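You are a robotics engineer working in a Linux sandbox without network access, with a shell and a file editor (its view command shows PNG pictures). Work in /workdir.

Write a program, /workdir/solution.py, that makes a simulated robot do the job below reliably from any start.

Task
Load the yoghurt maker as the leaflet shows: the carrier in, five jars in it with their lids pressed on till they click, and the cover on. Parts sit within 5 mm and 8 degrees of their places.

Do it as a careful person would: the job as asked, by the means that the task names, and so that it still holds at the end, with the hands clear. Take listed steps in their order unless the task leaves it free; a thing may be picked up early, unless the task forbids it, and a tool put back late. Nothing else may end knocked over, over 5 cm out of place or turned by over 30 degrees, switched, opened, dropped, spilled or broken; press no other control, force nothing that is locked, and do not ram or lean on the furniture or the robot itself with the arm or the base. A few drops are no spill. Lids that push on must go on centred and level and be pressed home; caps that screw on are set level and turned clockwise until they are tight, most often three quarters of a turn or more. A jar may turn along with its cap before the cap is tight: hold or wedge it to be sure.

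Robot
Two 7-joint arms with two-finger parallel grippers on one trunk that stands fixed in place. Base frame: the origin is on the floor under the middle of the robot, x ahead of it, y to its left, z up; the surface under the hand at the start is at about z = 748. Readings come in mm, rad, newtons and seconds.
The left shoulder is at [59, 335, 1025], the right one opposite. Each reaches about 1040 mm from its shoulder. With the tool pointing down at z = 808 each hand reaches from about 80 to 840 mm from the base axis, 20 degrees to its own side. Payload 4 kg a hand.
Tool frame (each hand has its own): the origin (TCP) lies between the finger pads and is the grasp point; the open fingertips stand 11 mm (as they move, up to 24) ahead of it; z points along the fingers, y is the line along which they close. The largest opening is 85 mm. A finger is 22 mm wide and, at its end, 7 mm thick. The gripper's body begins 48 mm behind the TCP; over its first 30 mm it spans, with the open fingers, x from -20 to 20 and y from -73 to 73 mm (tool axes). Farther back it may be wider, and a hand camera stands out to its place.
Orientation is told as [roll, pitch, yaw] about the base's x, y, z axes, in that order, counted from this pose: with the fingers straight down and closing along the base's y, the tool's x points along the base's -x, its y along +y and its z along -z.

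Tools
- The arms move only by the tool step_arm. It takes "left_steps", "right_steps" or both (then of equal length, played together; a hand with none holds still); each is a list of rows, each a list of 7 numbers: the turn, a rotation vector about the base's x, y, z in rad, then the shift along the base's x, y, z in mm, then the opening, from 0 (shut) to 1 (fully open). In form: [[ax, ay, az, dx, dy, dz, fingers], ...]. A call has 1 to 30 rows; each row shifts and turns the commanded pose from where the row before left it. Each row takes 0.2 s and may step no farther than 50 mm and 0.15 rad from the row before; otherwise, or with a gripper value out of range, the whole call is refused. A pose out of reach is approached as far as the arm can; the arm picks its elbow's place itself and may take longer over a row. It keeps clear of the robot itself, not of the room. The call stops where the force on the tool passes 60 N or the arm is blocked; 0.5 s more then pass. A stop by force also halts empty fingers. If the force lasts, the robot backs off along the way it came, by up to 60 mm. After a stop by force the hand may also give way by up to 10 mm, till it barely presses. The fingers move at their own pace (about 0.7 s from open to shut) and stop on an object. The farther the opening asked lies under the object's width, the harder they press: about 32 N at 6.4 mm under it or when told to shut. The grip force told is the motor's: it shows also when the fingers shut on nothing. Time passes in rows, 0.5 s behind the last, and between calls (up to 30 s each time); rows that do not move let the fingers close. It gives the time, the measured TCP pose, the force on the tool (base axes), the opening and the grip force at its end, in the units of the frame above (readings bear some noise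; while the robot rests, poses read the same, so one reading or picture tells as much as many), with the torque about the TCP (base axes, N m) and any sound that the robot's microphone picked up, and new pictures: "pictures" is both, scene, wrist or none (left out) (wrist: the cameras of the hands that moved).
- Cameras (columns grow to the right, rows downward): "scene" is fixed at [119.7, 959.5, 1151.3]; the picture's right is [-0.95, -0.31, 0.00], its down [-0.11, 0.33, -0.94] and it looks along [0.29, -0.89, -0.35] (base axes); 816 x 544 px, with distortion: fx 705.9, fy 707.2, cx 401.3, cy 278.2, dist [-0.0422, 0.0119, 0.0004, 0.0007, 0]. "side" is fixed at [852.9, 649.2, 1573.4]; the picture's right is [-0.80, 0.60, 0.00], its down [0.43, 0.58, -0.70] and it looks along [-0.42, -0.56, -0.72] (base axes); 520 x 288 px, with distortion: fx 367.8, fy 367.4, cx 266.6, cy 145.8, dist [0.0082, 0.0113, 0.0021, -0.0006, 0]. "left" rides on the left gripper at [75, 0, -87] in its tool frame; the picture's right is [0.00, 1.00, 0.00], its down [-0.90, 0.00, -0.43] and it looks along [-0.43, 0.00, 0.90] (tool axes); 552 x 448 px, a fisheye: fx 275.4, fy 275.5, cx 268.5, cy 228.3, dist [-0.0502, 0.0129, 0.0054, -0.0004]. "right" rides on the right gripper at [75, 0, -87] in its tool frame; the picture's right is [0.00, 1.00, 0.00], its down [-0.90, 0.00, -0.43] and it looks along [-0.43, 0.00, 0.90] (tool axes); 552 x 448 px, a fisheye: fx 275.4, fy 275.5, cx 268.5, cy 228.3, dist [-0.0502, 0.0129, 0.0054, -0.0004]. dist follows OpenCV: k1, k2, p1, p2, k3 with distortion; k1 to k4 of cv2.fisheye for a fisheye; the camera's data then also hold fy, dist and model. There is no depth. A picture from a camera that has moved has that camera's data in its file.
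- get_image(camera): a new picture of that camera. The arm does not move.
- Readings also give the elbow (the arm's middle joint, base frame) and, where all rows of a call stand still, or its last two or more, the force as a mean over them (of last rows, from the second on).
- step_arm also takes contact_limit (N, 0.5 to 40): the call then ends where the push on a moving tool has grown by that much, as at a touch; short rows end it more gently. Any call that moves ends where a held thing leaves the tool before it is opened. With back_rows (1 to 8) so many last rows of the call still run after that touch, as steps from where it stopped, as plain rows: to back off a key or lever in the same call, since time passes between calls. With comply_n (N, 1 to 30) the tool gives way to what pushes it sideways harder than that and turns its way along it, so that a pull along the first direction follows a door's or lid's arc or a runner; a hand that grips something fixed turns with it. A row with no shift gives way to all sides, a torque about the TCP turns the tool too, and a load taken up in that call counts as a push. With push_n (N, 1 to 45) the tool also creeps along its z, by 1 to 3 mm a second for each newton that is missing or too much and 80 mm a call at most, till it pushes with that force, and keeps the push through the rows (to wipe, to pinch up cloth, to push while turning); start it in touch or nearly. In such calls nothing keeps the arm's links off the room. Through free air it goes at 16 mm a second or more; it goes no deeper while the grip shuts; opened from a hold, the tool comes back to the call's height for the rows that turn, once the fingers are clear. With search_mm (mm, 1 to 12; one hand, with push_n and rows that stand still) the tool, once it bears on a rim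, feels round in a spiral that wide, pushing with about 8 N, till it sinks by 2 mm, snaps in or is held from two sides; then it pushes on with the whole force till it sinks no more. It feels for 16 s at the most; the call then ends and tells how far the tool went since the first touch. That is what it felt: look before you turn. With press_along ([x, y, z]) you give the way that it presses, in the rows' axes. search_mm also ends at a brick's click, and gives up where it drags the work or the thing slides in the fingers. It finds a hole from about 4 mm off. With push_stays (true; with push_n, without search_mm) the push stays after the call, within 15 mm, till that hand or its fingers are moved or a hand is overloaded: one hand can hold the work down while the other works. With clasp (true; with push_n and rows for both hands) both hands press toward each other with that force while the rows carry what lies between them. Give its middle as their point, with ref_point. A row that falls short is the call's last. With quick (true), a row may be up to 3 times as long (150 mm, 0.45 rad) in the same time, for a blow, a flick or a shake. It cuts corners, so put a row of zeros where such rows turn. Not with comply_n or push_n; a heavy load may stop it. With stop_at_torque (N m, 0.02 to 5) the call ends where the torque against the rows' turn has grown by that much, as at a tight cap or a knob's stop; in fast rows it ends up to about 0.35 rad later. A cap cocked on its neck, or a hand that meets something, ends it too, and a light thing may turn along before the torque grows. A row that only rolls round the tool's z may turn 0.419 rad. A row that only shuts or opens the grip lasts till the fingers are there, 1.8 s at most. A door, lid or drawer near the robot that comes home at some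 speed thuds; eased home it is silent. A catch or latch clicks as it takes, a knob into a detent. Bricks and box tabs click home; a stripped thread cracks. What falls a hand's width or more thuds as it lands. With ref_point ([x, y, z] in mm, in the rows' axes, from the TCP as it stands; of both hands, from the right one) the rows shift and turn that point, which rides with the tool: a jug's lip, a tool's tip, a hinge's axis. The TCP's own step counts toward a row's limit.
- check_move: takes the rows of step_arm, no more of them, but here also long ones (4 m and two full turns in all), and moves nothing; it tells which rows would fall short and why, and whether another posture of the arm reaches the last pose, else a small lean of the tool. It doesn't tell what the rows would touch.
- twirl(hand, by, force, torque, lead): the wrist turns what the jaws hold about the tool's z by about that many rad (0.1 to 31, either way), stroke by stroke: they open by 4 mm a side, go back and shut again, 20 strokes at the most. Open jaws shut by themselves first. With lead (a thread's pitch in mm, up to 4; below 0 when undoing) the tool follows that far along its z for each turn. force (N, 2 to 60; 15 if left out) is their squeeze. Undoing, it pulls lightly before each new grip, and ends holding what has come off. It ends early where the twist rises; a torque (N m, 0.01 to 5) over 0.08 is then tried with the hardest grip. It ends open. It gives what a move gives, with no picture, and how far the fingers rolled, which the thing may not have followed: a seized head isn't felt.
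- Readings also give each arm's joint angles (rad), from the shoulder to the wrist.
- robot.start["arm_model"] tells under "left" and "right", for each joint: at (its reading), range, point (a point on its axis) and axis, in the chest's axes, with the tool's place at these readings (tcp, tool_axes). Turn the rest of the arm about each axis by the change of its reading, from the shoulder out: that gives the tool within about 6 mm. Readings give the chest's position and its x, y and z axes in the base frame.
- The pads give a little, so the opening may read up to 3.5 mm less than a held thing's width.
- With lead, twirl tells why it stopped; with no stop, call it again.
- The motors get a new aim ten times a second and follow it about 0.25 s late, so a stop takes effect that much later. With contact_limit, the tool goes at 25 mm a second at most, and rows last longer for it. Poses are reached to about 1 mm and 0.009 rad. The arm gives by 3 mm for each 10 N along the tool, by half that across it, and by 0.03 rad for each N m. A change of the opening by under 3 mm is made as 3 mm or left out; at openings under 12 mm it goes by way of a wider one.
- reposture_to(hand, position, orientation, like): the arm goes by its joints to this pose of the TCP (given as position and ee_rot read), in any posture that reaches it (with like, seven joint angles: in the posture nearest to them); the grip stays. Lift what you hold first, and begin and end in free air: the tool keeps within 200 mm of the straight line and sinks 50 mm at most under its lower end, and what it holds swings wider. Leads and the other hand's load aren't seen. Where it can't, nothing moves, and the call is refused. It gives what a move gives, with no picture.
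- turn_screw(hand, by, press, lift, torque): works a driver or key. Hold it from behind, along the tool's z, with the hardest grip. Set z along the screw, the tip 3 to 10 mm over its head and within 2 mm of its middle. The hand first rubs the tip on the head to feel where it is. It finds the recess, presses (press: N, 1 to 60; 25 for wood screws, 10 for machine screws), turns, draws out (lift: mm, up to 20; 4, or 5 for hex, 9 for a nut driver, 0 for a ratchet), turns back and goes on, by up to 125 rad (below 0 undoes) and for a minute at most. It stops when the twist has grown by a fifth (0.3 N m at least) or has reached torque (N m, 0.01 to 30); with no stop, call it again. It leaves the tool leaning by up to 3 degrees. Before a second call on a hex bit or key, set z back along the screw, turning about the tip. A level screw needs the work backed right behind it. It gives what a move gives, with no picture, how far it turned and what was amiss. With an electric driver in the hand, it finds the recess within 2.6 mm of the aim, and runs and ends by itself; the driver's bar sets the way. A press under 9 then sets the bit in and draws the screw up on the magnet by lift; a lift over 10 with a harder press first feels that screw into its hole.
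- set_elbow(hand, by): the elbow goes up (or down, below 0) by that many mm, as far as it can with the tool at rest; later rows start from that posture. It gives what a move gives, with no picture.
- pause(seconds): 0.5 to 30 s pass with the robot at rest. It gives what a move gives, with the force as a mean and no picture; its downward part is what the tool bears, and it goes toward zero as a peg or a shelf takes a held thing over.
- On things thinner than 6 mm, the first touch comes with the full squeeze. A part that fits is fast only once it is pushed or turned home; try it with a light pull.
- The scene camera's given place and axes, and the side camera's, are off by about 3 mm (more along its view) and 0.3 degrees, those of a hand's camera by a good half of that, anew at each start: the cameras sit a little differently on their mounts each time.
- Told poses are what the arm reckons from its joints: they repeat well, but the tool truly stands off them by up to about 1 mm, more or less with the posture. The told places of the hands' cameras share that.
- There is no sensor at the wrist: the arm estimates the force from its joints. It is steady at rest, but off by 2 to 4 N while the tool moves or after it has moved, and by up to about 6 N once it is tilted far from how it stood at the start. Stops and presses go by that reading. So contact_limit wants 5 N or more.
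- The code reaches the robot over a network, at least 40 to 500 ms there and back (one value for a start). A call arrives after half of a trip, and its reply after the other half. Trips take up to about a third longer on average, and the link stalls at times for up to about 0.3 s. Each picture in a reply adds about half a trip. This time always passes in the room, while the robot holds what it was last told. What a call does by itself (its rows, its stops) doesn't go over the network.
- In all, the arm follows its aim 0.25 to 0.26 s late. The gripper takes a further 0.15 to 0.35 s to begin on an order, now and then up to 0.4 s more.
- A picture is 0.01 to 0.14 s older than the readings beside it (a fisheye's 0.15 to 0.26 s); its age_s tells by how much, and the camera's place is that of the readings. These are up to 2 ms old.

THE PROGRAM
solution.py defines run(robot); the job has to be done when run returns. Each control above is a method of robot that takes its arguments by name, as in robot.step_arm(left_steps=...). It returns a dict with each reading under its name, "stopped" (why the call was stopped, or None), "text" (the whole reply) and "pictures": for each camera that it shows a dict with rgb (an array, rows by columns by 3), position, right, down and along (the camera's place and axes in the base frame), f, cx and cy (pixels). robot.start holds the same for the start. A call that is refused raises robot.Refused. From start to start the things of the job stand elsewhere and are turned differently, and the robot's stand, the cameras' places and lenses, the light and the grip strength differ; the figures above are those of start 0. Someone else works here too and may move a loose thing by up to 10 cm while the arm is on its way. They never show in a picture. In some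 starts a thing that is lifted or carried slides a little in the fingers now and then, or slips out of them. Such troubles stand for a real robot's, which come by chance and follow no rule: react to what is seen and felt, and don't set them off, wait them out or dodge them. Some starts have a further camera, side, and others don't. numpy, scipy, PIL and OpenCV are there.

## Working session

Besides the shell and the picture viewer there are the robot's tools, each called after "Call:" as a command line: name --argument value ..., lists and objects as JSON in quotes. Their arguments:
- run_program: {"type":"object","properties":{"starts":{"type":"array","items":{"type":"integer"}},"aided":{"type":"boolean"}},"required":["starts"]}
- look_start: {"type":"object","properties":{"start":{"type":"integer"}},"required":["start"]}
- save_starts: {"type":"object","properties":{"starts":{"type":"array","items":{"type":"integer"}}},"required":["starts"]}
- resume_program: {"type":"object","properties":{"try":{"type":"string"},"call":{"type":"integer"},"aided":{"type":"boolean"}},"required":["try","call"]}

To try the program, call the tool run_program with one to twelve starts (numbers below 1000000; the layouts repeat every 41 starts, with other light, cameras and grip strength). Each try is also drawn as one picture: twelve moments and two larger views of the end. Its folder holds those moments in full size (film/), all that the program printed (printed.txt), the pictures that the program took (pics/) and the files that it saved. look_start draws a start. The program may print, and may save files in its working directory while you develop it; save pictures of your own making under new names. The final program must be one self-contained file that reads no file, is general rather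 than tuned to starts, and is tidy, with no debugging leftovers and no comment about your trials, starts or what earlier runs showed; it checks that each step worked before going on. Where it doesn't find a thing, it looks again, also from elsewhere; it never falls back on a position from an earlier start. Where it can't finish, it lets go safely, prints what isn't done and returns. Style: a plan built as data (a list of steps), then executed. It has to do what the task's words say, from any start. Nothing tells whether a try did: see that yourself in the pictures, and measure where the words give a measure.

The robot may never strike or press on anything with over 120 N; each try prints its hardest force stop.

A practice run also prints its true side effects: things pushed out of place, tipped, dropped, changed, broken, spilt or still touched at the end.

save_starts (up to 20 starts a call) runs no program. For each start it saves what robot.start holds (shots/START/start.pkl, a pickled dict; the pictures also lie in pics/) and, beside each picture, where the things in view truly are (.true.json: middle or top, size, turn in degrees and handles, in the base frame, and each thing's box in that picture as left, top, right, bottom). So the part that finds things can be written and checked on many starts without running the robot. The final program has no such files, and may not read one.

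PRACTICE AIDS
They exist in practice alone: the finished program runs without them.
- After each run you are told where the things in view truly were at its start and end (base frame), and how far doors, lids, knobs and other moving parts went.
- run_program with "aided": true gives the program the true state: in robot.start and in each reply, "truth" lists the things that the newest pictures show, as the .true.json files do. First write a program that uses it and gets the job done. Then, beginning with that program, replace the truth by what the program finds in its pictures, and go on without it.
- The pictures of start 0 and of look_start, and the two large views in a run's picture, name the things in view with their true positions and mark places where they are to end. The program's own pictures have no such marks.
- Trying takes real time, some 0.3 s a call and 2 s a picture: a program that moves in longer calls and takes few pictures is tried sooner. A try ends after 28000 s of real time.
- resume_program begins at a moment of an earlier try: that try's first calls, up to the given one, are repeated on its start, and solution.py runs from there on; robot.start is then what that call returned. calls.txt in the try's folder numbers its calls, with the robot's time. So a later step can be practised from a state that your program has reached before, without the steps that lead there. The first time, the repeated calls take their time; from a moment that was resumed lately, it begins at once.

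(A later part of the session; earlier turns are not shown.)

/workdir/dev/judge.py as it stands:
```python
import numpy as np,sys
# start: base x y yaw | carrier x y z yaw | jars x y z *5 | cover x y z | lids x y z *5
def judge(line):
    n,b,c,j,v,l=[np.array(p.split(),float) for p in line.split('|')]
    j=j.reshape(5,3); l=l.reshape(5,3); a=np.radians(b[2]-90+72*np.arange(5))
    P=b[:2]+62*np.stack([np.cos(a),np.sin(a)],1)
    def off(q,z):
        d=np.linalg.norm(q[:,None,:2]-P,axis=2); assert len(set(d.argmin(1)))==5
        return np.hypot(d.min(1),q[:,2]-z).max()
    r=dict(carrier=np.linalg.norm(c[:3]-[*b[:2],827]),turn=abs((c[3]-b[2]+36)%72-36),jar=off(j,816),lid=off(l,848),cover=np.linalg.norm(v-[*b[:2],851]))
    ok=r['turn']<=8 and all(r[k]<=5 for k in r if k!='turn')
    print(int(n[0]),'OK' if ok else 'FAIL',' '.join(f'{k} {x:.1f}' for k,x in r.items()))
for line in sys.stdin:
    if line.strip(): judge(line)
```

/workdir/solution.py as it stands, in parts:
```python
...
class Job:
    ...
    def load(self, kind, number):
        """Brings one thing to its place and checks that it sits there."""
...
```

Call:
run_program --starts '[5020,5022,5024,5025,5026,5027,5028,5029,5030,5031,5032,5033]'

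```text
start 5020: the program ran to its end; ended at 1023 s after 531 calls; force stops 0; side effects: none; picture: runs/032_start5020/film.png
truly, at the start (base frame, mm): yoghurt maker base middle [708.0, 133.0, 789.0], turned -86.0 degrees; jar carrier middle [718.0, -293.0, 785.0], turned -59.0 degrees; yoghurt jar middle [506.0, 552.0, 782.0], turned -96.0 degrees; yoghurt jar middle [520.0, 358.0, 794.0], turned -89.0 degrees; yoghurt jar middle [522.0, 275.0, 794.0], turned -89.0 degrees; yoghurt jar middle [524.0, 192.0, 794.0], turned -89.0 degrees; yoghurt jar middle [526.0, 109.0, 794.0], turned -89.0 degrees; maker cover middle [706.0, 402.0, 801.0], turned -98.0 degrees; yoghurt lid middle [744.0, -97.0, 767.0], turned -131.0 degrees; yoghurt lid middle [530.0, -56.0, 767.0], turned -89.0 degrees; yoghurt lid middle [532.0, -139.0, 767.0], turned -89.0 degrees; yoghurt lid middle [488.0, 21.0, 767.0], turned 6.0 degrees; yoghurt lid middle [509.0, -323.0, 767.0], turned -162.0 degrees; bamboo board middle [649.0, 72.0, 754.0], turned -89.0 degrees
truly, at the end (base frame, mm): yoghurt maker base middle [708.0, 133.0, 789.0], turned -86.0 degrees; jar carrier middle [707.0, 132.0, 827.0], turned -14.0 degrees; yoghurt jar middle [759.0, 100.0, 816.0], turned -116.0 degrees; yoghurt jar middle [646.0, 129.0, 816.0], turned -129.0 degrees; yoghurt jar middle [685.0, 191.0, 816.0], turned -180.0 degrees; yoghurt jar middle [693.0, 71.0, 816.0], turned -72.0 degrees; yoghurt jar middle [755.0, 173.0, 816.0], turned -72.0 degrees; maker cover middle [707.0, 133.0, 851.0], turned -119.0 degrees; yoghurt lid middle [759.0, 100.0, 848.0], turned -81.0 degrees; yoghurt lid middle [693.0, 71.0, 848.0], turned -83.0 degrees; yoghurt lid middle [685.0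, 191.0, 848.0], turned -96.0 degrees; yoghurt lid middle [646.0, 129.0, 849.0], turned -37.0 degrees; yoghurt lid middle [755.0, 173.0, 848.0], turned -158.0 degrees
jar 5 in: something is in the way of the jar
lid 1 pressed on: it slipped out of the fingers
cover on: it slipped out of the fingers

start 5022: the program ran to its end; ended at 844 s after 467 calls; force stops 0; side effects: none; picture: runs/032_start5022/film.png
truly, at the start (base frame, mm): yoghurt maker base middle [631.0, -28.0, 789.0], turned -89.0 degrees; jar carrier middle [637.0, -250.0, 785.0], turned -90.0 degrees; yoghurt jar middle [532.0, 454.0, 787.0], turned -167.0 degrees; yoghurt jar middle [437.0, 319.0, 794.0], turned 75.0 degrees; yoghurt jar middle [421.0, 208.0, 794.0], turned -78.0 degrees; yoghurt jar middle [460.0, 128.0, 794.0], turned -90.0 degrees; yoghurt jar middle [419.0, 57.0, 794.0], turned -6.0 degrees; maker cover middle [632.0, 270.0, 801.0], turned -90.0 degrees; yoghurt lid middle [457.0, -218.0, 767.0], turned 175.0 degrees; yoghurt lid middle [460.0, -120.0, 767.0], turned -90.0 degrees; yoghurt lid middle [459.0, -409.0, 767.0], turned -62.0 degrees; yoghurt lid middle [586.0, -393.0, 767.0], turned -179.0 degrees; yoghurt lid middle [449.0, -304.0, 767.0], turned 46.0 degrees; bamboo board middle [582.0, 5.0, 754.0], turned -90.0 degrees
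truly, at the end (base frame, mm): yoghurt maker base middle [631.0, -28.0, 789.0], turned -89.0 degrees; jar carrier middle [631.0, -28.0, 827.0], turned -89.0 degrees; yoghurt jar middle [570.0, -29.0, 816.0], turned 56.0 degrees; yoghurt jar middle [614.0, -87.0, 816.0], turned 19.0 degrees; yoghurt jar middle [681.0, 9.0, 816.0], turned -88.0 degrees; yoghurt jar middle [681.0, -62.0, 816.0], turned -160.0 degrees; yoghurt jar middle [612.0, 32.0, 816.0], turned -30.0 degrees; maker cover middle [631.0, -27.0, 851.0], turned -122.0 degrees; yoghurt lid middle [681.0, 9.0, 848.0], turned 176.0 degrees; yoghurt lid middle [612.0, 32.0, 849.0], turned -76.0 degrees; yoghurt lid middle [570.0, -29.0, 848.0], turned 105.0 degrees; yoghurt lid middle [614.0, -87.0, 848.0], turned -73.0 degrees; yoghurt lid middle [681.0, -62.0, 848.0], turned 130.0 degrees
jar 3 in: the jar is not where it was

start 5024: the program ran to its end; ended at 815 s after 404 calls; force stops 0; side effects: none; picture: runs/032_start5024/film.png
truly, at the start (base frame, mm): yoghurt maker base middle [635.0, 113.0, 789.0], turned -90.0 degrees; jar carrier middle [630.0, -165.0, 785.0], turned 95.0 degrees; yoghurt jar middle [541.0, 560.0, 787.0], turned -79.0 degrees; yoghurt jar middle [449.0, 501.0, 794.0], turned 149.0 degrees; yoghurt jar middle [463.0, 319.0, 794.0], turned -90.0 degrees; yoghurt jar middle [463.0, 236.0, 794.0], turned -90.0 degrees; yoghurt jar middle [463.0, 153.0, 794.0], turned -90.0 degrees; maker cover middle [635.0, 378.0, 801.0], turned -90.0 degrees; yoghurt lid middle [463.0, 71.0, 767.0], turned -90.0 degrees; yoghurt lid middle [463.0, -12.0, 767.0], turned -90.0 degrees; yoghurt lid middle [463.0, -95.0, 767.0], turned -90.0 degrees; yoghurt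 lid middle [479.0, -188.0, 767.0], turned 7.0 degrees; yoghurt lid middle [514.0, -327.0, 762.0], turned 36.0 degrees; bamboo board middle [585.0, 113.0, 754.0], turned -90.0 degrees
truly, at the end (base frame, mm): yoghurt maker base middle [635.0, 113.0, 789.0], turned -90.0 degrees; jar carrier middle [636.0, 112.0, 827.0], turned 126.0 degrees; yoghurt jar middle [573.0, 113.0, 816.0], turned -81.0 degrees; yoghurt jar middle [687.0, 149.0, 816.0], turned 138.0 degrees; yoghurt jar middle [617.0, 172.0, 816.0], turned 159.0 degrees; yoghurt jar middle [616.0, 51.0, 816.0], turned -89.0 degrees; yoghurt jar middle [686.0, 77.0, 816.0], turned -67.0 degrees; maker cover middle [635.0, 113.0, 851.0], turned -117.0 degrees; yoghurt lid middle [617.0, 172.0, 848.0], turned -162.0 degrees; yoghurt lid middle [686.0, 77.0, 848.0], turned -78.0 degrees; yoghurt lid middle [616.0, 51.0, 848.0], turned -18.0 degrees; yoghurt lid middle [687.0, 149.0, 848.0], turned -5.0 degrees; yoghurt lid middle [573.0, 113.0, 848.0], turned 102.0 degrees

start 5025: the program ran to its end; ended at 735 s after 349 calls; force stops 0; side effects: none; picture: runs/032_start5025/film.png
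truly, at the start (base frame, mm): yoghurt maker base middle [540.0, 90.0, 789.0], turned -90.0 degrees; jar carrier middle [547.0, -282.0, 785.0], turned -168.0 degrees; yoghurt jar middle [355.0, 470.0, 794.0], turned -157.0 degrees; yoghurt jar middle [343.0, 558.0, 782.0], turned 117.0 degrees; yoghurt jar middle [351.0, 306.0, 794.0], turned 101.0 degrees; yoghurt jar middle [361.0, 153.0, 794.0], turned -96.0 degrees; yoghurt jar middle [341.0, 41.0, 794.0], turned -75.0 degrees; maker cover middle [550.0, 453.0, 801.0], turned 107.0 degrees; yoghurt lid middle [514.0, -81.0, 767.0], turned -48.0 degrees; yoghurt lid middle [368.0, -35.0, 767.0], turned -90.0 degrees; yoghurt lid middle [368.0, -118.0, 767.0], turned -90.0 degrees; yoghurt lid middle [606.0, -78.0, 767.0], turned 98.0 degrees; yoghurt lid middle [369.0, -262.0, 767.0], turned -19.0 degrees; bamboo board middle [490.0, 90.0, 754.0], turned -90.0 degrees; yoghurt maker leaflet middle [825.0, 115.0, 881.0], turned -87.0 degrees
truly, at the end (base frame, mm): yoghurt maker base middle [540.0, 90.0, 789.0], turned -90.0 degrees; jar carrier middle [541.0, 91.0, 827.0], turned -161.0 degrees; yoghurt jar middle [521.0, 31.0, 816.0], turned -61.0 degrees; yoghurt jar middle [592.0, 55.0, 816.0], turned -27.0 degrees; yoghurt jar middle [478.0, 89.0, 816.0], turned 18.0 degrees; yoghurt jar middle [591.0, 127.0, 816.0], turned -131.0 degrees; yoghurt jar middle [522.0, 151.0, 816.0], turned -136.0 degrees; maker cover middle [540.0, 90.0, 851.0], turned 69.0 degrees; yoghurt lid middle [591.0, 127.0, 848.0], turned -36.0 degrees; yoghurt lid middle [592.0, 55.0, 848.0], turned -114.0 degrees; yoghurt lid middle [522.0, 151.0, 849.0], turned -67.0 degrees; yoghurt lid middle [521.0, 31.0, 848.0], turned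 146.0 degrees; yoghurt lid middle [478.0, 89.0, 848.0], turned -31.0 degrees

start 5026: the program ran to its end; ended at 763 s after 409 calls; force stops 0; side effects: none; picture: runs/032_start5026/film.png
truly, at the start (base frame, mm): yoghurt maker base middle [686.0, 144.0, 789.0], turned -90.0 degrees; jar carrier middle [719.0, -87.0, 785.0], turned -91.0 degrees; yoghurt jar middle [598.0, 594.0, 787.0], turned 21.0 degrees; yoghurt jar middle [487.0, 533.0, 794.0], turned -103.0 degrees; yoghurt jar middle [515.0, 351.0, 794.0], turned -90.0 degrees; yoghurt jar middle [479.0, 266.0, 794.0], turned 45.0 degrees; yoghurt jar middle [495.0, 183.0, 794.0], turned -179.0 degrees; maker cover middle [688.0, 409.0, 801.0], turned -90.0 degrees; yoghurt lid middle [514.0, 103.0, 767.0], turned -90.0 degrees; yoghurt lid middle [513.0, 20.0, 767.0], turned -90.0 degrees; yoghurt lid middle [480.0, -62.0, 767.0], turned 95.0 degrees; yoghurt lid middle [472.0, -150.0, 767.0], turned -44.0 degrees; yoghurt lid middle [479.0, -275.0, 764.0], turned -174.0 degrees; bamboo board middle [636.0, 144.0, 754.0], turned -90.0 degrees
truly, at the end (base frame, mm): yoghurt maker base middle [686.0, 144.0, 789.0], turned -90.0 degrees; jar carrier middle [686.0, 144.0, 827.0], turned -91.0 degrees; yoghurt jar middle [624.0, 145.0, 816.0], turned 0.0 degrees; yoghurt jar middle [738.0, 179.0, 816.0], turned -93.0 degrees; yoghurt jar middle [735.0, 106.0, 816.0], turned -127.0 degrees; yoghurt jar middle [667.0, 84.0, 816.0], turned 45.0 degrees; yoghurt jar middle [669.0, 203.0, 816.0], turned 169.0 degrees; maker cover middle [685.0, 145.0, 851.0], turned -105.0 degrees; yoghurt lid middle [667.0, 84.0, 848.0], turned -79.0 degrees; yoghurt lid middle [738.0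, 179.0, 848.0], turned -115.0 degrees; yoghurt lid middle [735.0, 106.0, 848.0], turned 83.0 degrees; yoghurt lid middle [669.0, 203.0, 848.0], turned -57.0 degrees; yoghurt lid middle [624.0, 145.0, 849.0], turned -151.0 degrees

start 5027: the program ran to its end; ended at 771 s after 401 calls; force stops 0; side effects: none; picture: runs/032_start5027/film.png
truly, at the start (base frame, mm): yoghurt maker base middle [693.0, 185.0, 789.0], turned -91.0 degrees; jar carrier middle [695.0, -70.0, 785.0], turned -91.0 degrees; yoghurt jar middle [561.0, 636.0, 787.0], turned -35.0 degrees; yoghurt jar middle [524.0, 476.0, 794.0], turned -91.0 degrees; yoghurt jar middle [523.0, 393.0, 794.0], turned -91.0 degrees; yoghurt jar middle [522.0, 310.0, 794.0], turned -91.0 degrees; yoghurt jar middle [522.0, 227.0, 794.0], turned -91.0 degrees; maker cover middle [696.0, 450.0, 801.0], turned -91.0 degrees; yoghurt lid middle [496.0, 149.0, 767.0], turned -105.0 degrees; yoghurt lid middle [530.0, 61.0, 767.0], turned 158.0 degrees; yoghurt lid middle [519.0, -21.0, 767.0], turned -91.0 degrees; yoghurt lid middle [536.0, -100.0, 767.0], turned -25.0 degrees; yoghurt lid middle [614.0, -231.0, 767.0], turned 149.0 degrees; bamboo board middle [643.0, 186.0, 754.0], turned -91.0 degrees
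truly, at the end (base frame, mm): yoghurt maker base middle [693.0, 185.0, 789.0], turned -91.0 degrees; jar carrier middle [693.0, 185.0, 827.0], turned -92.0 degrees; yoghurt jar middle [633.0, 186.0, 816.0], turned -79.0 degrees; yoghurt jar middle [744.0, 219.0, 816.0], turned -127.0 degrees; yoghurt jar middle [740.0, 146.0, 816.0], turned -129.0 degrees; yoghurt jar middle [673.0, 127.0, 816.0], turned -91.0 degrees; yoghurt jar middle [676.0, 244.0, 816.0], turned -91.0 degrees; maker cover middle [693.0, 186.0, 851.0], turned -117.0 degrees; yoghurt lid middle [673.0, 127.0, 848.0], turned -94.0 degrees; yoghurt lid middle [744.0, 219.0, 848.0], turned -118.0 degrees; yoghurt lid middle [740.0, 146.0, 848.0], turned -104.0 degrees; yoghurt lid middle [676.0, 244.0, 848.0], turned 34.0 degrees; yoghurt lid middle [633.0, 186.0, 848.0], turned 112.0 degrees

start 5028: the program ran to its end; ended at 922 s after 451 calls; force stops 0; side effects: none; picture: runs/032_start5028/film.png
truly, at the start (base frame, mm): yoghurt maker base middle [605.0, 37.0, 789.0], turned -92.0 degrees; jar carrier middle [610.0, -279.0, 785.0], turned 0.0 degrees; yoghurt jar middle [432.0, 419.0, 794.0], turned -14.0 degrees; yoghurt jar middle [432.0, 338.0, 794.0], turned 23.0 degrees; yoghurt jar middle [422.0, 218.0, 794.0], turned -89.0 degrees; yoghurt jar middle [423.0, 135.0, 794.0], turned -89.0 degrees; yoghurt jar middle [424.0, 52.0, 794.0], turned -89.0 degrees; maker cover middle [593.0, 279.0, 801.0], turned -89.0 degrees; yoghurt lid middle [394.0, -31.0, 767.0], turned 145.0 degrees; yoghurt lid middle [427.0, -113.0, 767.0], turned -89.0 degrees; yoghurt lid middle [399.0, -189.0, 767.0], turned 87.0 degrees; yoghurt lid middle [429.0, -279.0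, 767.0], turned -89.0 degrees; yoghurt lid middle [402.0, -448.0, 755.0], turned -39.0 degrees; bamboo board middle [547.0, 13.0, 754.0], turned -89.0 degrees; yoghurt maker leaflet middle [879.0, 25.0, 881.0], turned -84.0 degrees
truly, at the end (base frame, mm): yoghurt maker base middle [605.0, 37.0, 789.0], turned -92.0 degrees; jar carrier middle [606.0, 38.0, 827.0], turned 52.0 degrees; yoghurt jar middle [655.0, -1.0, 816.0], turned -148.0 degrees; yoghurt jar middle [545.0, 40.0, 816.0], turned -132.0 degrees; yoghurt jar middle [585.0, -20.0, 816.0], turned -81.0 degrees; yoghurt jar middle [658.0, 73.0, 816.0], turned 18.0 degrees; yoghurt jar middle [590.0, 97.0, 816.0], turned -68.0 degrees; maker cover middle [604.0, 37.0, 851.0], turned -115.0 degrees; yoghurt lid middle [590.0, 97.0, 848.0], turned 167.0 degrees; yoghurt lid middle [585.0, -20.0, 848.0], turned -115.0 degrees; yoghurt lid middle [658.0, 73.0, 848.0], turned 180.0 degrees; yoghurt lid middle [655.0, -1.0, 848.0], turned -88.0 degrees; yoghurt lid middle [545.0, 40.0, 848.0], turned 136.0 degrees
jar 4 in: the jar is not where it was
lid 5 pressed on: it slipped out of the fingers

start 5029: the program ran to its end; ended at 895 s after 465 calls; force stops 0; side effects: none; picture: runs/032_start5029/film.png
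truly, at the start (base frame, mm): yoghurt maker base middle [583.0, 74.0, 789.0], turned -91.0 degrees; jar carrier middle [592.0, -284.0, 785.0], turned 21.0 degrees; yoghurt jar middle [389.0, 384.0, 794.0], turned 60.0 degrees; yoghurt jar middle [433.0, 551.0, 782.0], turned -73.0 degrees; yoghurt jar middle [414.0, 283.0, 794.0], turned -91.0 degrees; yoghurt jar middle [424.0, 205.0, 794.0], turned -20.0 degrees; yoghurt jar middle [411.0, 117.0, 794.0], turned -91.0 degrees; maker cover middle [587.0, 339.0, 801.0], turned -91.0 degrees; yoghurt lid middle [363.0, 28.0, 767.0], turned -131.0 degrees; yoghurt lid middle [491.0, -101.0, 767.0], turned 28.0 degrees; yoghurt lid middle [372.0, -128.0, 767.0], turned -67.0 degrees; yoghurt lid middle [406.0, -214.0, 767.0], turned -91.0 degrees; yoghurt lid middle [379.0, -371.0, 755.0], turned -157.0 degrees; bamboo board middle [533.0, 75.0, 754.0], turned -91.0 degrees
truly, at the end (base frame, mm): yoghurt maker base middle [583.0, 74.0, 789.0], turned -91.0 degrees; jar carrier middle [584.0, 74.0, 827.0], turned 53.0 degrees; yoghurt jar middle [565.0, 15.0, 816.0], turned 24.0 degrees; yoghurt jar middle [636.0, 110.0, 816.0], turned -110.0 degrees; yoghurt jar middle [521.0, 75.0, 816.0], turned -115.0 degrees; yoghurt jar middle [564.0, 133.0, 816.0], turned -9.0 degrees; yoghurt jar middle [633.0, 37.0, 816.0], turned -80.0 degrees; maker cover middle [583.0, 74.0, 851.0], turned -115.0 degrees; yoghurt lid middle [565.0, 15.0, 849.0], turned -179.0 degrees; yoghurt lid middle [633.0, 37.0, 848.0], turned 50.0 degrees; yoghurt lid middle [564.0, 133.0, 848.0], turned -104.0 degrees; yoghurt lid middle [636.0, 110.0, 848.0], turned -20.0 degrees; yoghurt lid middle [521.0, 75.0, 848.0], turned 23.0 degrees
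carrier in: the carrier is not where it was
cover on: it slipped out of the fingers

start 5030: the program ran to its end; ended at 1006 s after 484 calls; force stops 0; side effects: none; picture: runs/032_start5030/film.png
truly, at the start (base frame, mm): yoghurt maker base middle [736.0, -27.0, 789.0], turned -89.0 degrees; jar carrier middle [747.0, -282.0, 785.0], turned -89.0 degrees; yoghurt jar middle [514.0, 424.0, 782.0], turned 38.0 degrees; yoghurt jar middle [628.0, 445.0, 774.0], turned 176.0 degrees; yoghurt jar middle [536.0, 178.0, 794.0], turned -77.0 degrees; yoghurt jar middle [567.0, 270.0, 794.0], turned -175.0 degrees; yoghurt jar middle [563.0, 9.0, 794.0], turned -89.0 degrees; maker cover middle [730.0, 238.0, 801.0], turned -89.0 degrees; yoghurt lid middle [565.0, -73.0, 767.0], turned -89.0 degrees; yoghurt lid middle [567.0, -156.0, 767.0], turned -89.0 degrees; yoghurt lid middle [569.0, -239.0, 767.0], turned -89.0 degrees; yoghurt lid middle [689.0, -442.0, 767.0], turned -74.0 degrees; yoghurt lid middle [531.0, -354.0, 767.0], turned 28.0 degrees; bamboo board middle [686.0, -28.0, 754.0], turned -89.0 degrees
truly, at the end (base frame, mm): yoghurt maker base middle [736.0, -27.0, 789.0], turned -89.0 degrees; jar carrier middle [735.0, -27.0, 827.0], turned -88.0 degrees; yoghurt jar middle [715.0, 31.0, 816.0], turned 16.0 degrees; yoghurt jar middle [672.0, -30.0, 816.0], turned -75.0 degrees; yoghurt jar middle [785.0, -63.0, 816.0], turned -136.0 degrees; yoghurt jar middle [782.0, 11.0, 816.0], turned 176.0 degrees; yoghurt jar middle [718.0, -86.0, 816.0], turned -63.0 degrees; maker cover middle [736.0, -28.0, 851.0], turned -97.0 degrees; yoghurt lid middle [718.0, -86.0, 848.0], turned -75.0 degrees; yoghurt lid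 middle [715.0, 31.0, 848.0], turned -98.0 degrees; yoghurt lid middle [782.0, 11.0, 848.0], turned -98.0 degrees; yoghurt lid middle [785.0, -63.0, 848.0], turned -36.0 degrees; yoghurt lid middle [672.0, -30.0, 848.0], turned 97.0 degrees
carrier in: it slipped out of the fingers
lid 5 pressed on: the lid is not where it was

start 5031: the program ran to its end; ended at 879 s after 500 calls; force stops 0; side effects: none; picture: runs/032_start5031/film.png
truly, at the start (base frame, mm): yoghurt maker base middle [736.0, 8.0, 789.0], turned -91.0 degrees; jar carrier middle [738.0, -247.0, 785.0], turned -91.0 degrees; yoghurt jar middle [547.0, 457.0, 788.0], turned -134.0 degrees; yoghurt jar middle [591.0, 368.0, 794.0], turned 179.0 degrees; yoghurt jar middle [646.0, 459.0, 787.0], turned -84.0 degrees; yoghurt jar middle [537.0, 175.0, 794.0], turned -6.0 degrees; yoghurt jar middle [565.0, 50.0, 794.0], turned -91.0 degrees; maker cover middle [753.0, 256.0, 801.0], turned 6.0 degrees; yoghurt lid middle [564.0, -32.0, 767.0], turned -91.0 degrees; yoghurt lid middle [563.0, -115.0, 767.0], turned -91.0 degrees; yoghurt lid middle [526.0, -235.0, 767.0], turned 99.0 degrees; yoghurt lid middle [564.0, -327.0, 767.0], turned -146.0 degrees; yoghurt lid middle [612.0, -436.0, 762.0], turned 111.0 degrees
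truly, at the end (base frame, mm): yoghurt maker base middle [736.0, 8.0, 789.0], turned -91.0 degrees; jar carrier middle [736.0, 8.0, 827.0], turned -91.0 degrees; yoghurt jar middle [674.0, 10.0, 816.0], turned 170.0 degrees; yoghurt jar middle [718.0, 69.0, 816.0], turned 118.0 degrees; yoghurt jar middle [715.0, -51.0, 816.0], turned -91.0 degrees; yoghurt jar middle [786.0, 46.0, 816.0], turned -19.0 degrees; yoghurt jar middle [785.0, -30.0, 816.0], turned -78.0 degrees; maker cover middle [737.0, 8.0, 851.0], turned -7.0 degrees; yoghurt lid middle [718.0, 69.0, 848.0], turned -127.0 degrees; yoghurt lid middle [785.0, -30.0, 848.0], turned -79.0 degrees; yoghurt lid middle [715.0, -51.0, 848.0], turned 98.0 degrees; yoghurt lid middle [786.0, 46.0, 848.0], turned -124.0 degrees; yoghurt lid middle [674.0, 10.0, 848.0], turned 100.0 degrees
carrier in: it slipped out of the fingers
jar 3 in: it slipped out of the fingers

start 5032: the program ran to its end; ended at 871 s after 428 calls; force stops 0; side effects: none; picture: runs/032_start5032/film.png
truly, at the start (base frame, mm): yoghurt maker base middle [539.0, 161.0, 789.0], turned -90.0 degrees; jar carrier middle [538.0, -195.0, 785.0], turned 1.0 degrees; yoghurt jar middle [415.0, 607.0, 788.0], turned 15.0 degrees; yoghurt jar middle [356.0, 497.0, 794.0], turned -78.0 degrees; yoghurt jar middle [369.0, 368.0, 794.0], turned -90.0 degrees; yoghurt jar middle [368.0, 285.0, 794.0], turned -90.0 degrees; yoghurt jar middle [368.0, 202.0, 794.0], turned -90.0 degrees; maker cover middle [541.0, 426.0, 801.0], turned -90.0 degrees; yoghurt lid middle [331.0, -185.0, 767.0], turned 23.0 degrees; yoghurt lid middle [319.0, 35.0, 767.0], turned 29.0 degrees; yoghurt lid middle [357.0, -65.0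, 767.0], turned -81.0 degrees; yoghurt lid middle [387.0, -326.0, 755.0], turned 96.0 degrees; yoghurt lid middle [491.0, 1.0, 767.0], turned 149.0 degrees; bamboo board middle [489.0, 161.0, 754.0], turned -90.0 degrees; yoghurt maker leaflet middle [780.0, 176.0, 881.0], turned -89.0 degrees
truly, at the end (base frame, mm): yoghurt maker base middle [539.0, 161.0, 789.0], turned -90.0 degrees; jar carrier middle [539.0, 161.0, 827.0], turned 53.0 degrees; yoghurt jar middle [476.0, 162.0, 816.0], turned -175.0 degrees; yoghurt jar middle [589.0, 124.0, 816.0], turned -78.0 degrees; yoghurt jar middle [520.0, 102.0, 816.0], turned -139.0 degrees; yoghurt jar middle [522.0, 219.0, 816.0], turned -54.0 degrees; yoghurt jar middle [589.0, 197.0, 816.0], turned -150.0 degrees; maker cover middle [540.0, 161.0, 851.0], turned -127.0 degrees; yoghurt lid middle [522.0, 219.0, 849.0], turned 83.0 degrees; yoghurt lid middle [476.0, 162.0, 848.0], turned 99.0 degrees; yoghurt lid middle [589.0, 197.0, 848.0], turned 2.0 degrees; yoghurt lid middle [520.0, 102.0, 848.0], turned 168.0 degrees; yoghurt lid middle [589.0, 124.0, 848.0], turned 172.0 degrees

start 5033: the program ran to its end; ended at 767 s after 406 calls; force stops 0; side effects: none; picture: runs/032_start5033/film.png
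truly, at the start (base frame, mm): yoghurt maker base middle [693.0, 65.0, 789.0], turned -91.0 degrees; jar carrier middle [699.0, -215.0, 785.0], turned 25.0 degrees; yoghurt jar middle [513.0, 548.0, 774.0], turned -4.0 degrees; yoghurt jar middle [519.0, 186.0, 794.0], turned 15.0 degrees; yoghurt jar middle [515.0, 388.0, 794.0], turned -31.0 degrees; yoghurt jar middle [484.0, 30.0, 794.0], turned 136.0 degrees; yoghurt jar middle [522.0, 108.0, 794.0], turned -91.0 degrees; maker cover middle [697.0, 330.0, 801.0], turned -91.0 degrees; yoghurt lid middle [500.0, -139.0, 767.0], turned 112.0 degrees; yoghurt lid middle [519.0, -57.0, 767.0], turned -91.0 degrees; yoghurt lid middle [481.0, -386.0, 755.0], turned -149.0 degrees; yoghurt lid middle [516.0, -223.0, 767.0], turned -91.0 degrees; yoghurt lid middle [515.0, -306.0, 767.0], turned -91.0 degrees; bamboo board middle [643.0, 66.0, 754.0], turned -91.0 degrees
truly, at the end (base frame, mm): yoghurt maker base middle [693.0, 65.0, 789.0], turned -91.0 degrees; jar carrier middle [694.0, 66.0, 827.0], turned 54.0 degrees; yoghurt jar middle [632.0, 68.0, 816.0], turned -57.0 degrees; yoghurt jar middle [745.0, 103.0, 816.0], turned 87.0 degrees; yoghurt jar middle [744.0, 31.0, 816.0], turned -140.0 degrees; yoghurt jar middle [674.0, 125.0, 816.0], turned 76.0 degrees; yoghurt jar middle [675.0, 7.0, 816.0], turned -80.0 degrees; maker cover middle [693.0, 65.0, 851.0], turned -117.0 degrees; yoghurt lid middle [674.0, 125.0, 848.0], turned 172.0 degrees; yoghurt lid middle [675.0, 7.0, 848.0], turned -91.0 degrees; yoghurt lid middle [632.0, 68.0, 848.0], turned -149.0 degrees; yoghurt lid middle [744.0, 31.0, 848.0], turned -92.0 degrees; yoghurt lid middle [745.0, 103.0, 848.0], turned -92.0 degrees
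```

```bash
cd /workdir && cat > /tmp/j3.txt <<'EOF'
4054|594 143 -88|595 143 827 -88|575 201 816 533 140 816 644 181 816 577 83 816 646 109 816|594 143 851|644 181 848 646 109 848 578 83 849 575 201 848 533 140 848
5018|736 109 -175|735 108 827 -103|676 124 816 731 170 816 792 134 816 703 55 816 773 60 816|736 109 851|703 55 848 773 60 848 676 124 848 792 134 848 731 170 848
5020|708 133 -86|707 132 827 -14|759 100 816 646 129 816 685 191 816 693 71 816 755 173 816|707 133 851|759 100 848 693 71 848 685 191 848 646 129 849 755 173 848
5022|631 -28 -89|631 -28 827 -89|570 -29 816 614 -87 816 681 9 816 681 -62 816 612 32 816|631 -27 851|681 9 848 612 32 849 570 -29 848 614 -87 848 681 -62 848
5024|635 113 -90|636 112 827 126|573 113 816 687 149 816 617 172 816 616 51 816 686 77 816|635 113 851|617 172 848 686 77 848 616 51 848 687 149 848 573 113 848
5025|540 90 -90|541 91 827 -161|521 31 816 592 55 816 478 89 816 591 127 816 522 151 816|540 90 851|591 127 848 592 55 848 522 151 849 521 31 848 478 89 848
5026|686 144 -90|686 144 827 -91|624 145 816 738 179 816 735 106 816 667 84 816 669 203 816|685 145 851|667 84 848 738 179 848 735 106 848 669 203 848 624 145 849
5027|693 185 -91|693 185 827 -92|633 186 816 744 219 816 740 146 816 673 127 816 676 244 816|693 186 851|673 127 848 744 219 848 740 146 848 676 244 848 633 186 848
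5028|605 37 -92|606 38 827 52|655 -1 816 545 40 816 585 -20 816 658 73 816 590 97 816|604 37 851|590 97 848 585 -20 848 658 73 848 655 -1 848 545 40 848
5029|583 74 -91|584 74 827 53|565 15 816 636 110 816 521 75 816 564 133 816 633 37 816|583 74 851|565 15 849 633 37 848 564 133 848 636 110 848 521 75 848
5030|736 -27 -89|735 -27 827 -88|715 31 816 672 -30 816 785 -63 816 782 11 816 718 -86 816|736 -28 851|718 -86 848 715 31 848 782 11 848 785 -63 848 672 -30 848
5031|736 8 -91|736 8 827 -91|674 10 816 718 69 816 715 -51 816 786 46 816 785 -30 816|737 8 851|718 69 848 785 -30 848 715 -51 848 786 46 848 674 10 848
5032|539 161 -90|539 161 827 53|476 162 816 589 124 816 520 102 816 522 219 816 589 197 816|540 161 851|522 219 849 476 162 848 589 197 848 520 102 848 589 124 848
5033|693 65 -91|694 66 827 54|632 68 816 745 103 816 744 31 816 674 125 816 675 7 816|693 65 851|674 125 848 675 7 848 632 68 848 744 31 848 745 103 848
EOF
python3 dev/judge.py < /tmp/j3.txt
md5sum solution.py runs/032_start5020/solution.py; cp solution.py dev/solution_032.py; mkdir -p dev/bak8; cp dev/p[1-4]_*.py dev/bak8/
grep -nE "open\(|pickle|truth|imwrite|imread|\.save|TODO|debug|trial|start [0-9]" solution.py; grep -n "print(" solution.py; grep -n "def bring_in" -B6 -A20 solution.py
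python3 - <<'EOF'
import glob, json
import numpy as np
for r in ['032_start5031','032_start5028','032_start5020']:
    out=[];last=None
    for f in sorted(glob.glob(f'runs/{r}/pics/*.json')):
        if 'scene' in f or 'side' in f or 'true' in f: continue
        j=json.load(open(f)); p=np.array(j['position'])
        if p[2]>1100: t='S'
        elif p[2]<960:
            right,down,along=[np.array(j[k]) for k in ('right','down','along')]
            t='(%d,%d,%d)'%tuple(p-75*(-0.90*down-0.43*along)+87*(-0.43*down+0.90*along))
        else: continue
        if t!=last: out.append(t)
        last=t
    print(r,' '.join(out))
EOF
```

```text
4054 OK carrier 1.0 turn 0.0 jar 2.2 lid 2.2 cover 0.0
5018 OK carrier 1.4 turn 0.0 jar 4.3 lid 4.3 cover 0.0
5020 OK carrier 1.4 turn 0.0 jar 1.8 lid 1.8 cover 1.0
5022 OK carrier 0.0 turn 0.0 jar 1.8 lid 2.1 cover 1.0
5024 OK carrier 1.4 turn 0.0 jar 3.0 lid 3.0 cover 0.0
5025 OK carrier 1.4 turn 1.0 jar 2.3 lid 2.5 cover 0.0
5026 OK carrier 0.0 turn 1.0 jar 2.3 lid 2.3 cover 1.4
5027 OK carrier 0.0 turn 1.0 jar 3.0 lid 3.0 cover 1.0
5028 OK carrier 1.4 turn 0.0 jar 2.1 lid 2.1 cover 1.0
5029 OK carrier 1.0 turn 0.0 jar 2.3 lid 2.4 cover 0.0
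5030 OK carrier 1.0 turn 1.0 jar 3.6 lid 3.6 cover 1.0
5031 OK carrier 0.0 turn 0.0 jar 2.6 lid 2.6 cover 1.0
5032 OK carrier 0.0 turn 1.0 jar 2.4 lid 2.6 cover 1.0
5033 OK carrier 1.4 turn 1.0 jar 3.6 lid 3.6 cover 0.0
878e713f2b24cf0fb418c7d41db6558a  solution.py
878e713f2b24cf0fb418c7d41db6558a  runs/032_start5020/solution.py
1435:            print(f"{name}: {why}")
1447:        print("Not done:", "; ".join(name for name, *_ in undone))
1291-        centring = (arm.pose.place - transfer.taking().place) @ across
1292-        arm.load = replace(thing, foot=thing.foot + centring * across)
1293-        if not thing.wide:
1294-            self.bring_in(arm)
1295-        arm.rise()
1296-
1297:    def bring_in(self, arm):
1298-        """Brings the load in from the board's edges before it goes high, where there is room."""
1299-        low = arm.pose.shifted((max(BOARD - arm.load.bottom, 0) + 16) * UP)
1300-        load = carried(arm.load, arm.pose, low)
1301-        rings = [circle(load.at(height), load.axis, load.radius, 16)
1302-                 for height in np.linspace(0, load.shape.solid[0][2], 4)]
1303-        points = np.concatenate([low.world(hand_points(round(arm.gap))), *rings])
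1304-        insets = inside(self.board, load.middle + WAYS_IN).clip(None, INSET)
1305-        better = insets > max(inside(self.board, load.middle) + 10, load.radius + 8)
1306-        cost = np.linalg.norm(WAYS_IN, axis=1) / 4 - insets
1307-        for way in WAYS_IN[better][np.argsort(cost[better])]:
1308-            end = low.shifted(way)
1309-            path = np.concatenate(points + np.linspace(way / 4, way, 7)[:, None])
1310-            if min(arm.ease(end), arm.ease(arm.aloft(end))) > 0:
1311-                if room(path, self.things(), self.board) > 5:
1312-                    arm.move(low)
1313-                    arm.move(end)
1314-                    return
1315-
1316-    def let_go(self, arm, thing):
1317-        """Opens the fingers and leaves the held thing, which is now as given."""
032_start5031 S (733,-247,808) S (714,-257,808) (533,169,820) (561,47,821) (587,369,821) S (584,361,822) (644,467,814) (567,306,819) (545,465,814) (565,368,822) (557,-318,785) (558,-119,784) (553,-24,785) (522,-242,784) (611,-437,779) (594,-350,784)
032_start5028 S (608,-278,810) (422,137,822) (429,417,822) (422,56,822) (421,216,820) S (453,134,821) (430,337,822) (398,-188,784) (430,-272,785) (394,-21,786) (426,-121,783) (404,-448,771) (509,-337,785) S (524,-237,785) (588,280,849)
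032_start5020 S (710,-291,810) (503,552,810) (524,110,821) (520,188,821) (519,274,822) S (540,396,821) (738,-91,786) S (735,-92,786) (506,-315,786) (526,-63,784) (527,-131,785) (486,23,785) (533,11,785) (701,402,849) S (698,401,848)
```

View /workdir/runs/032_start5031/film.png

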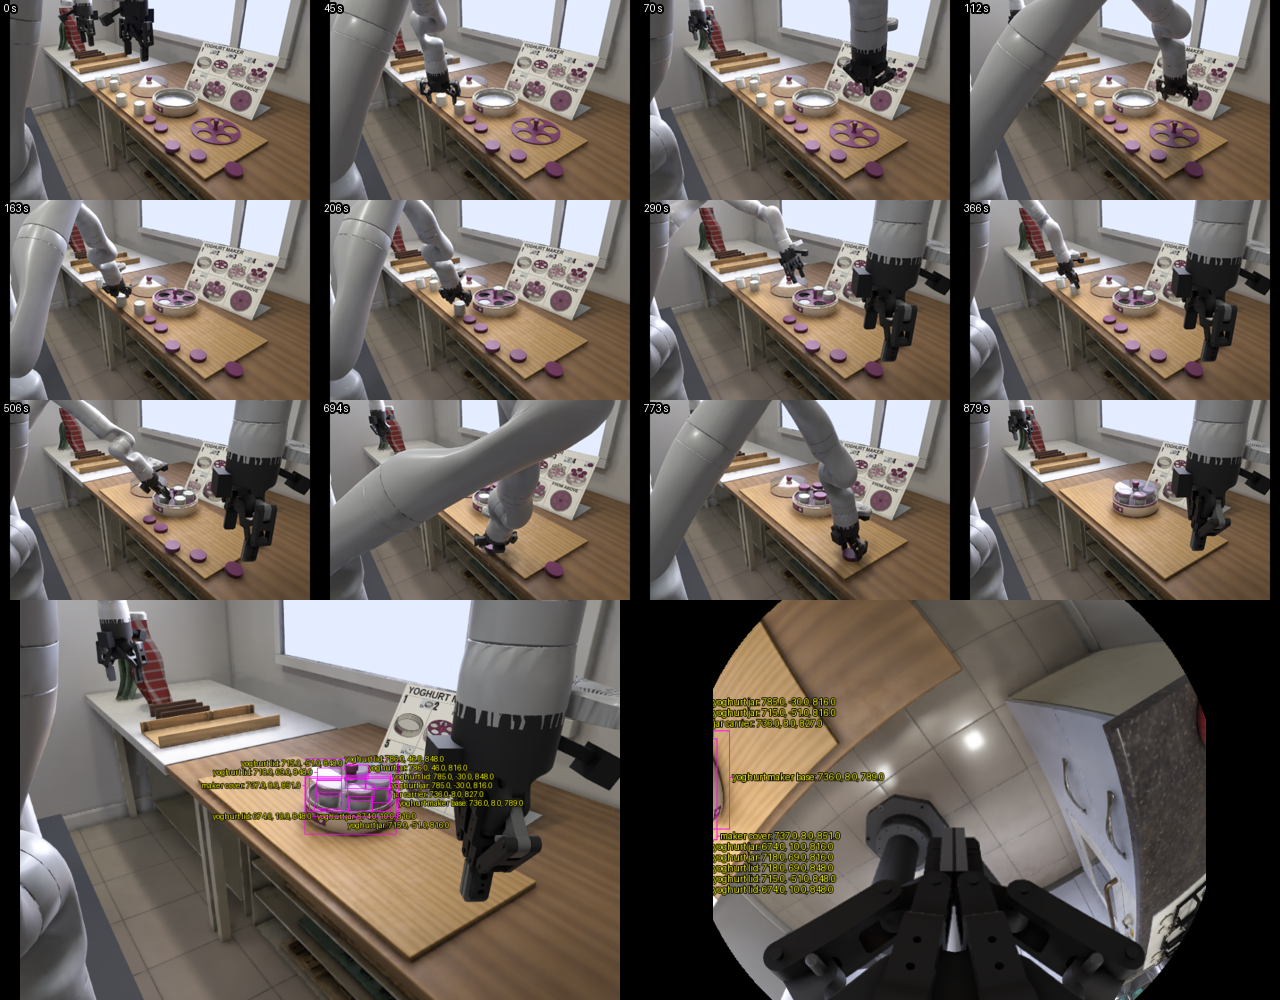

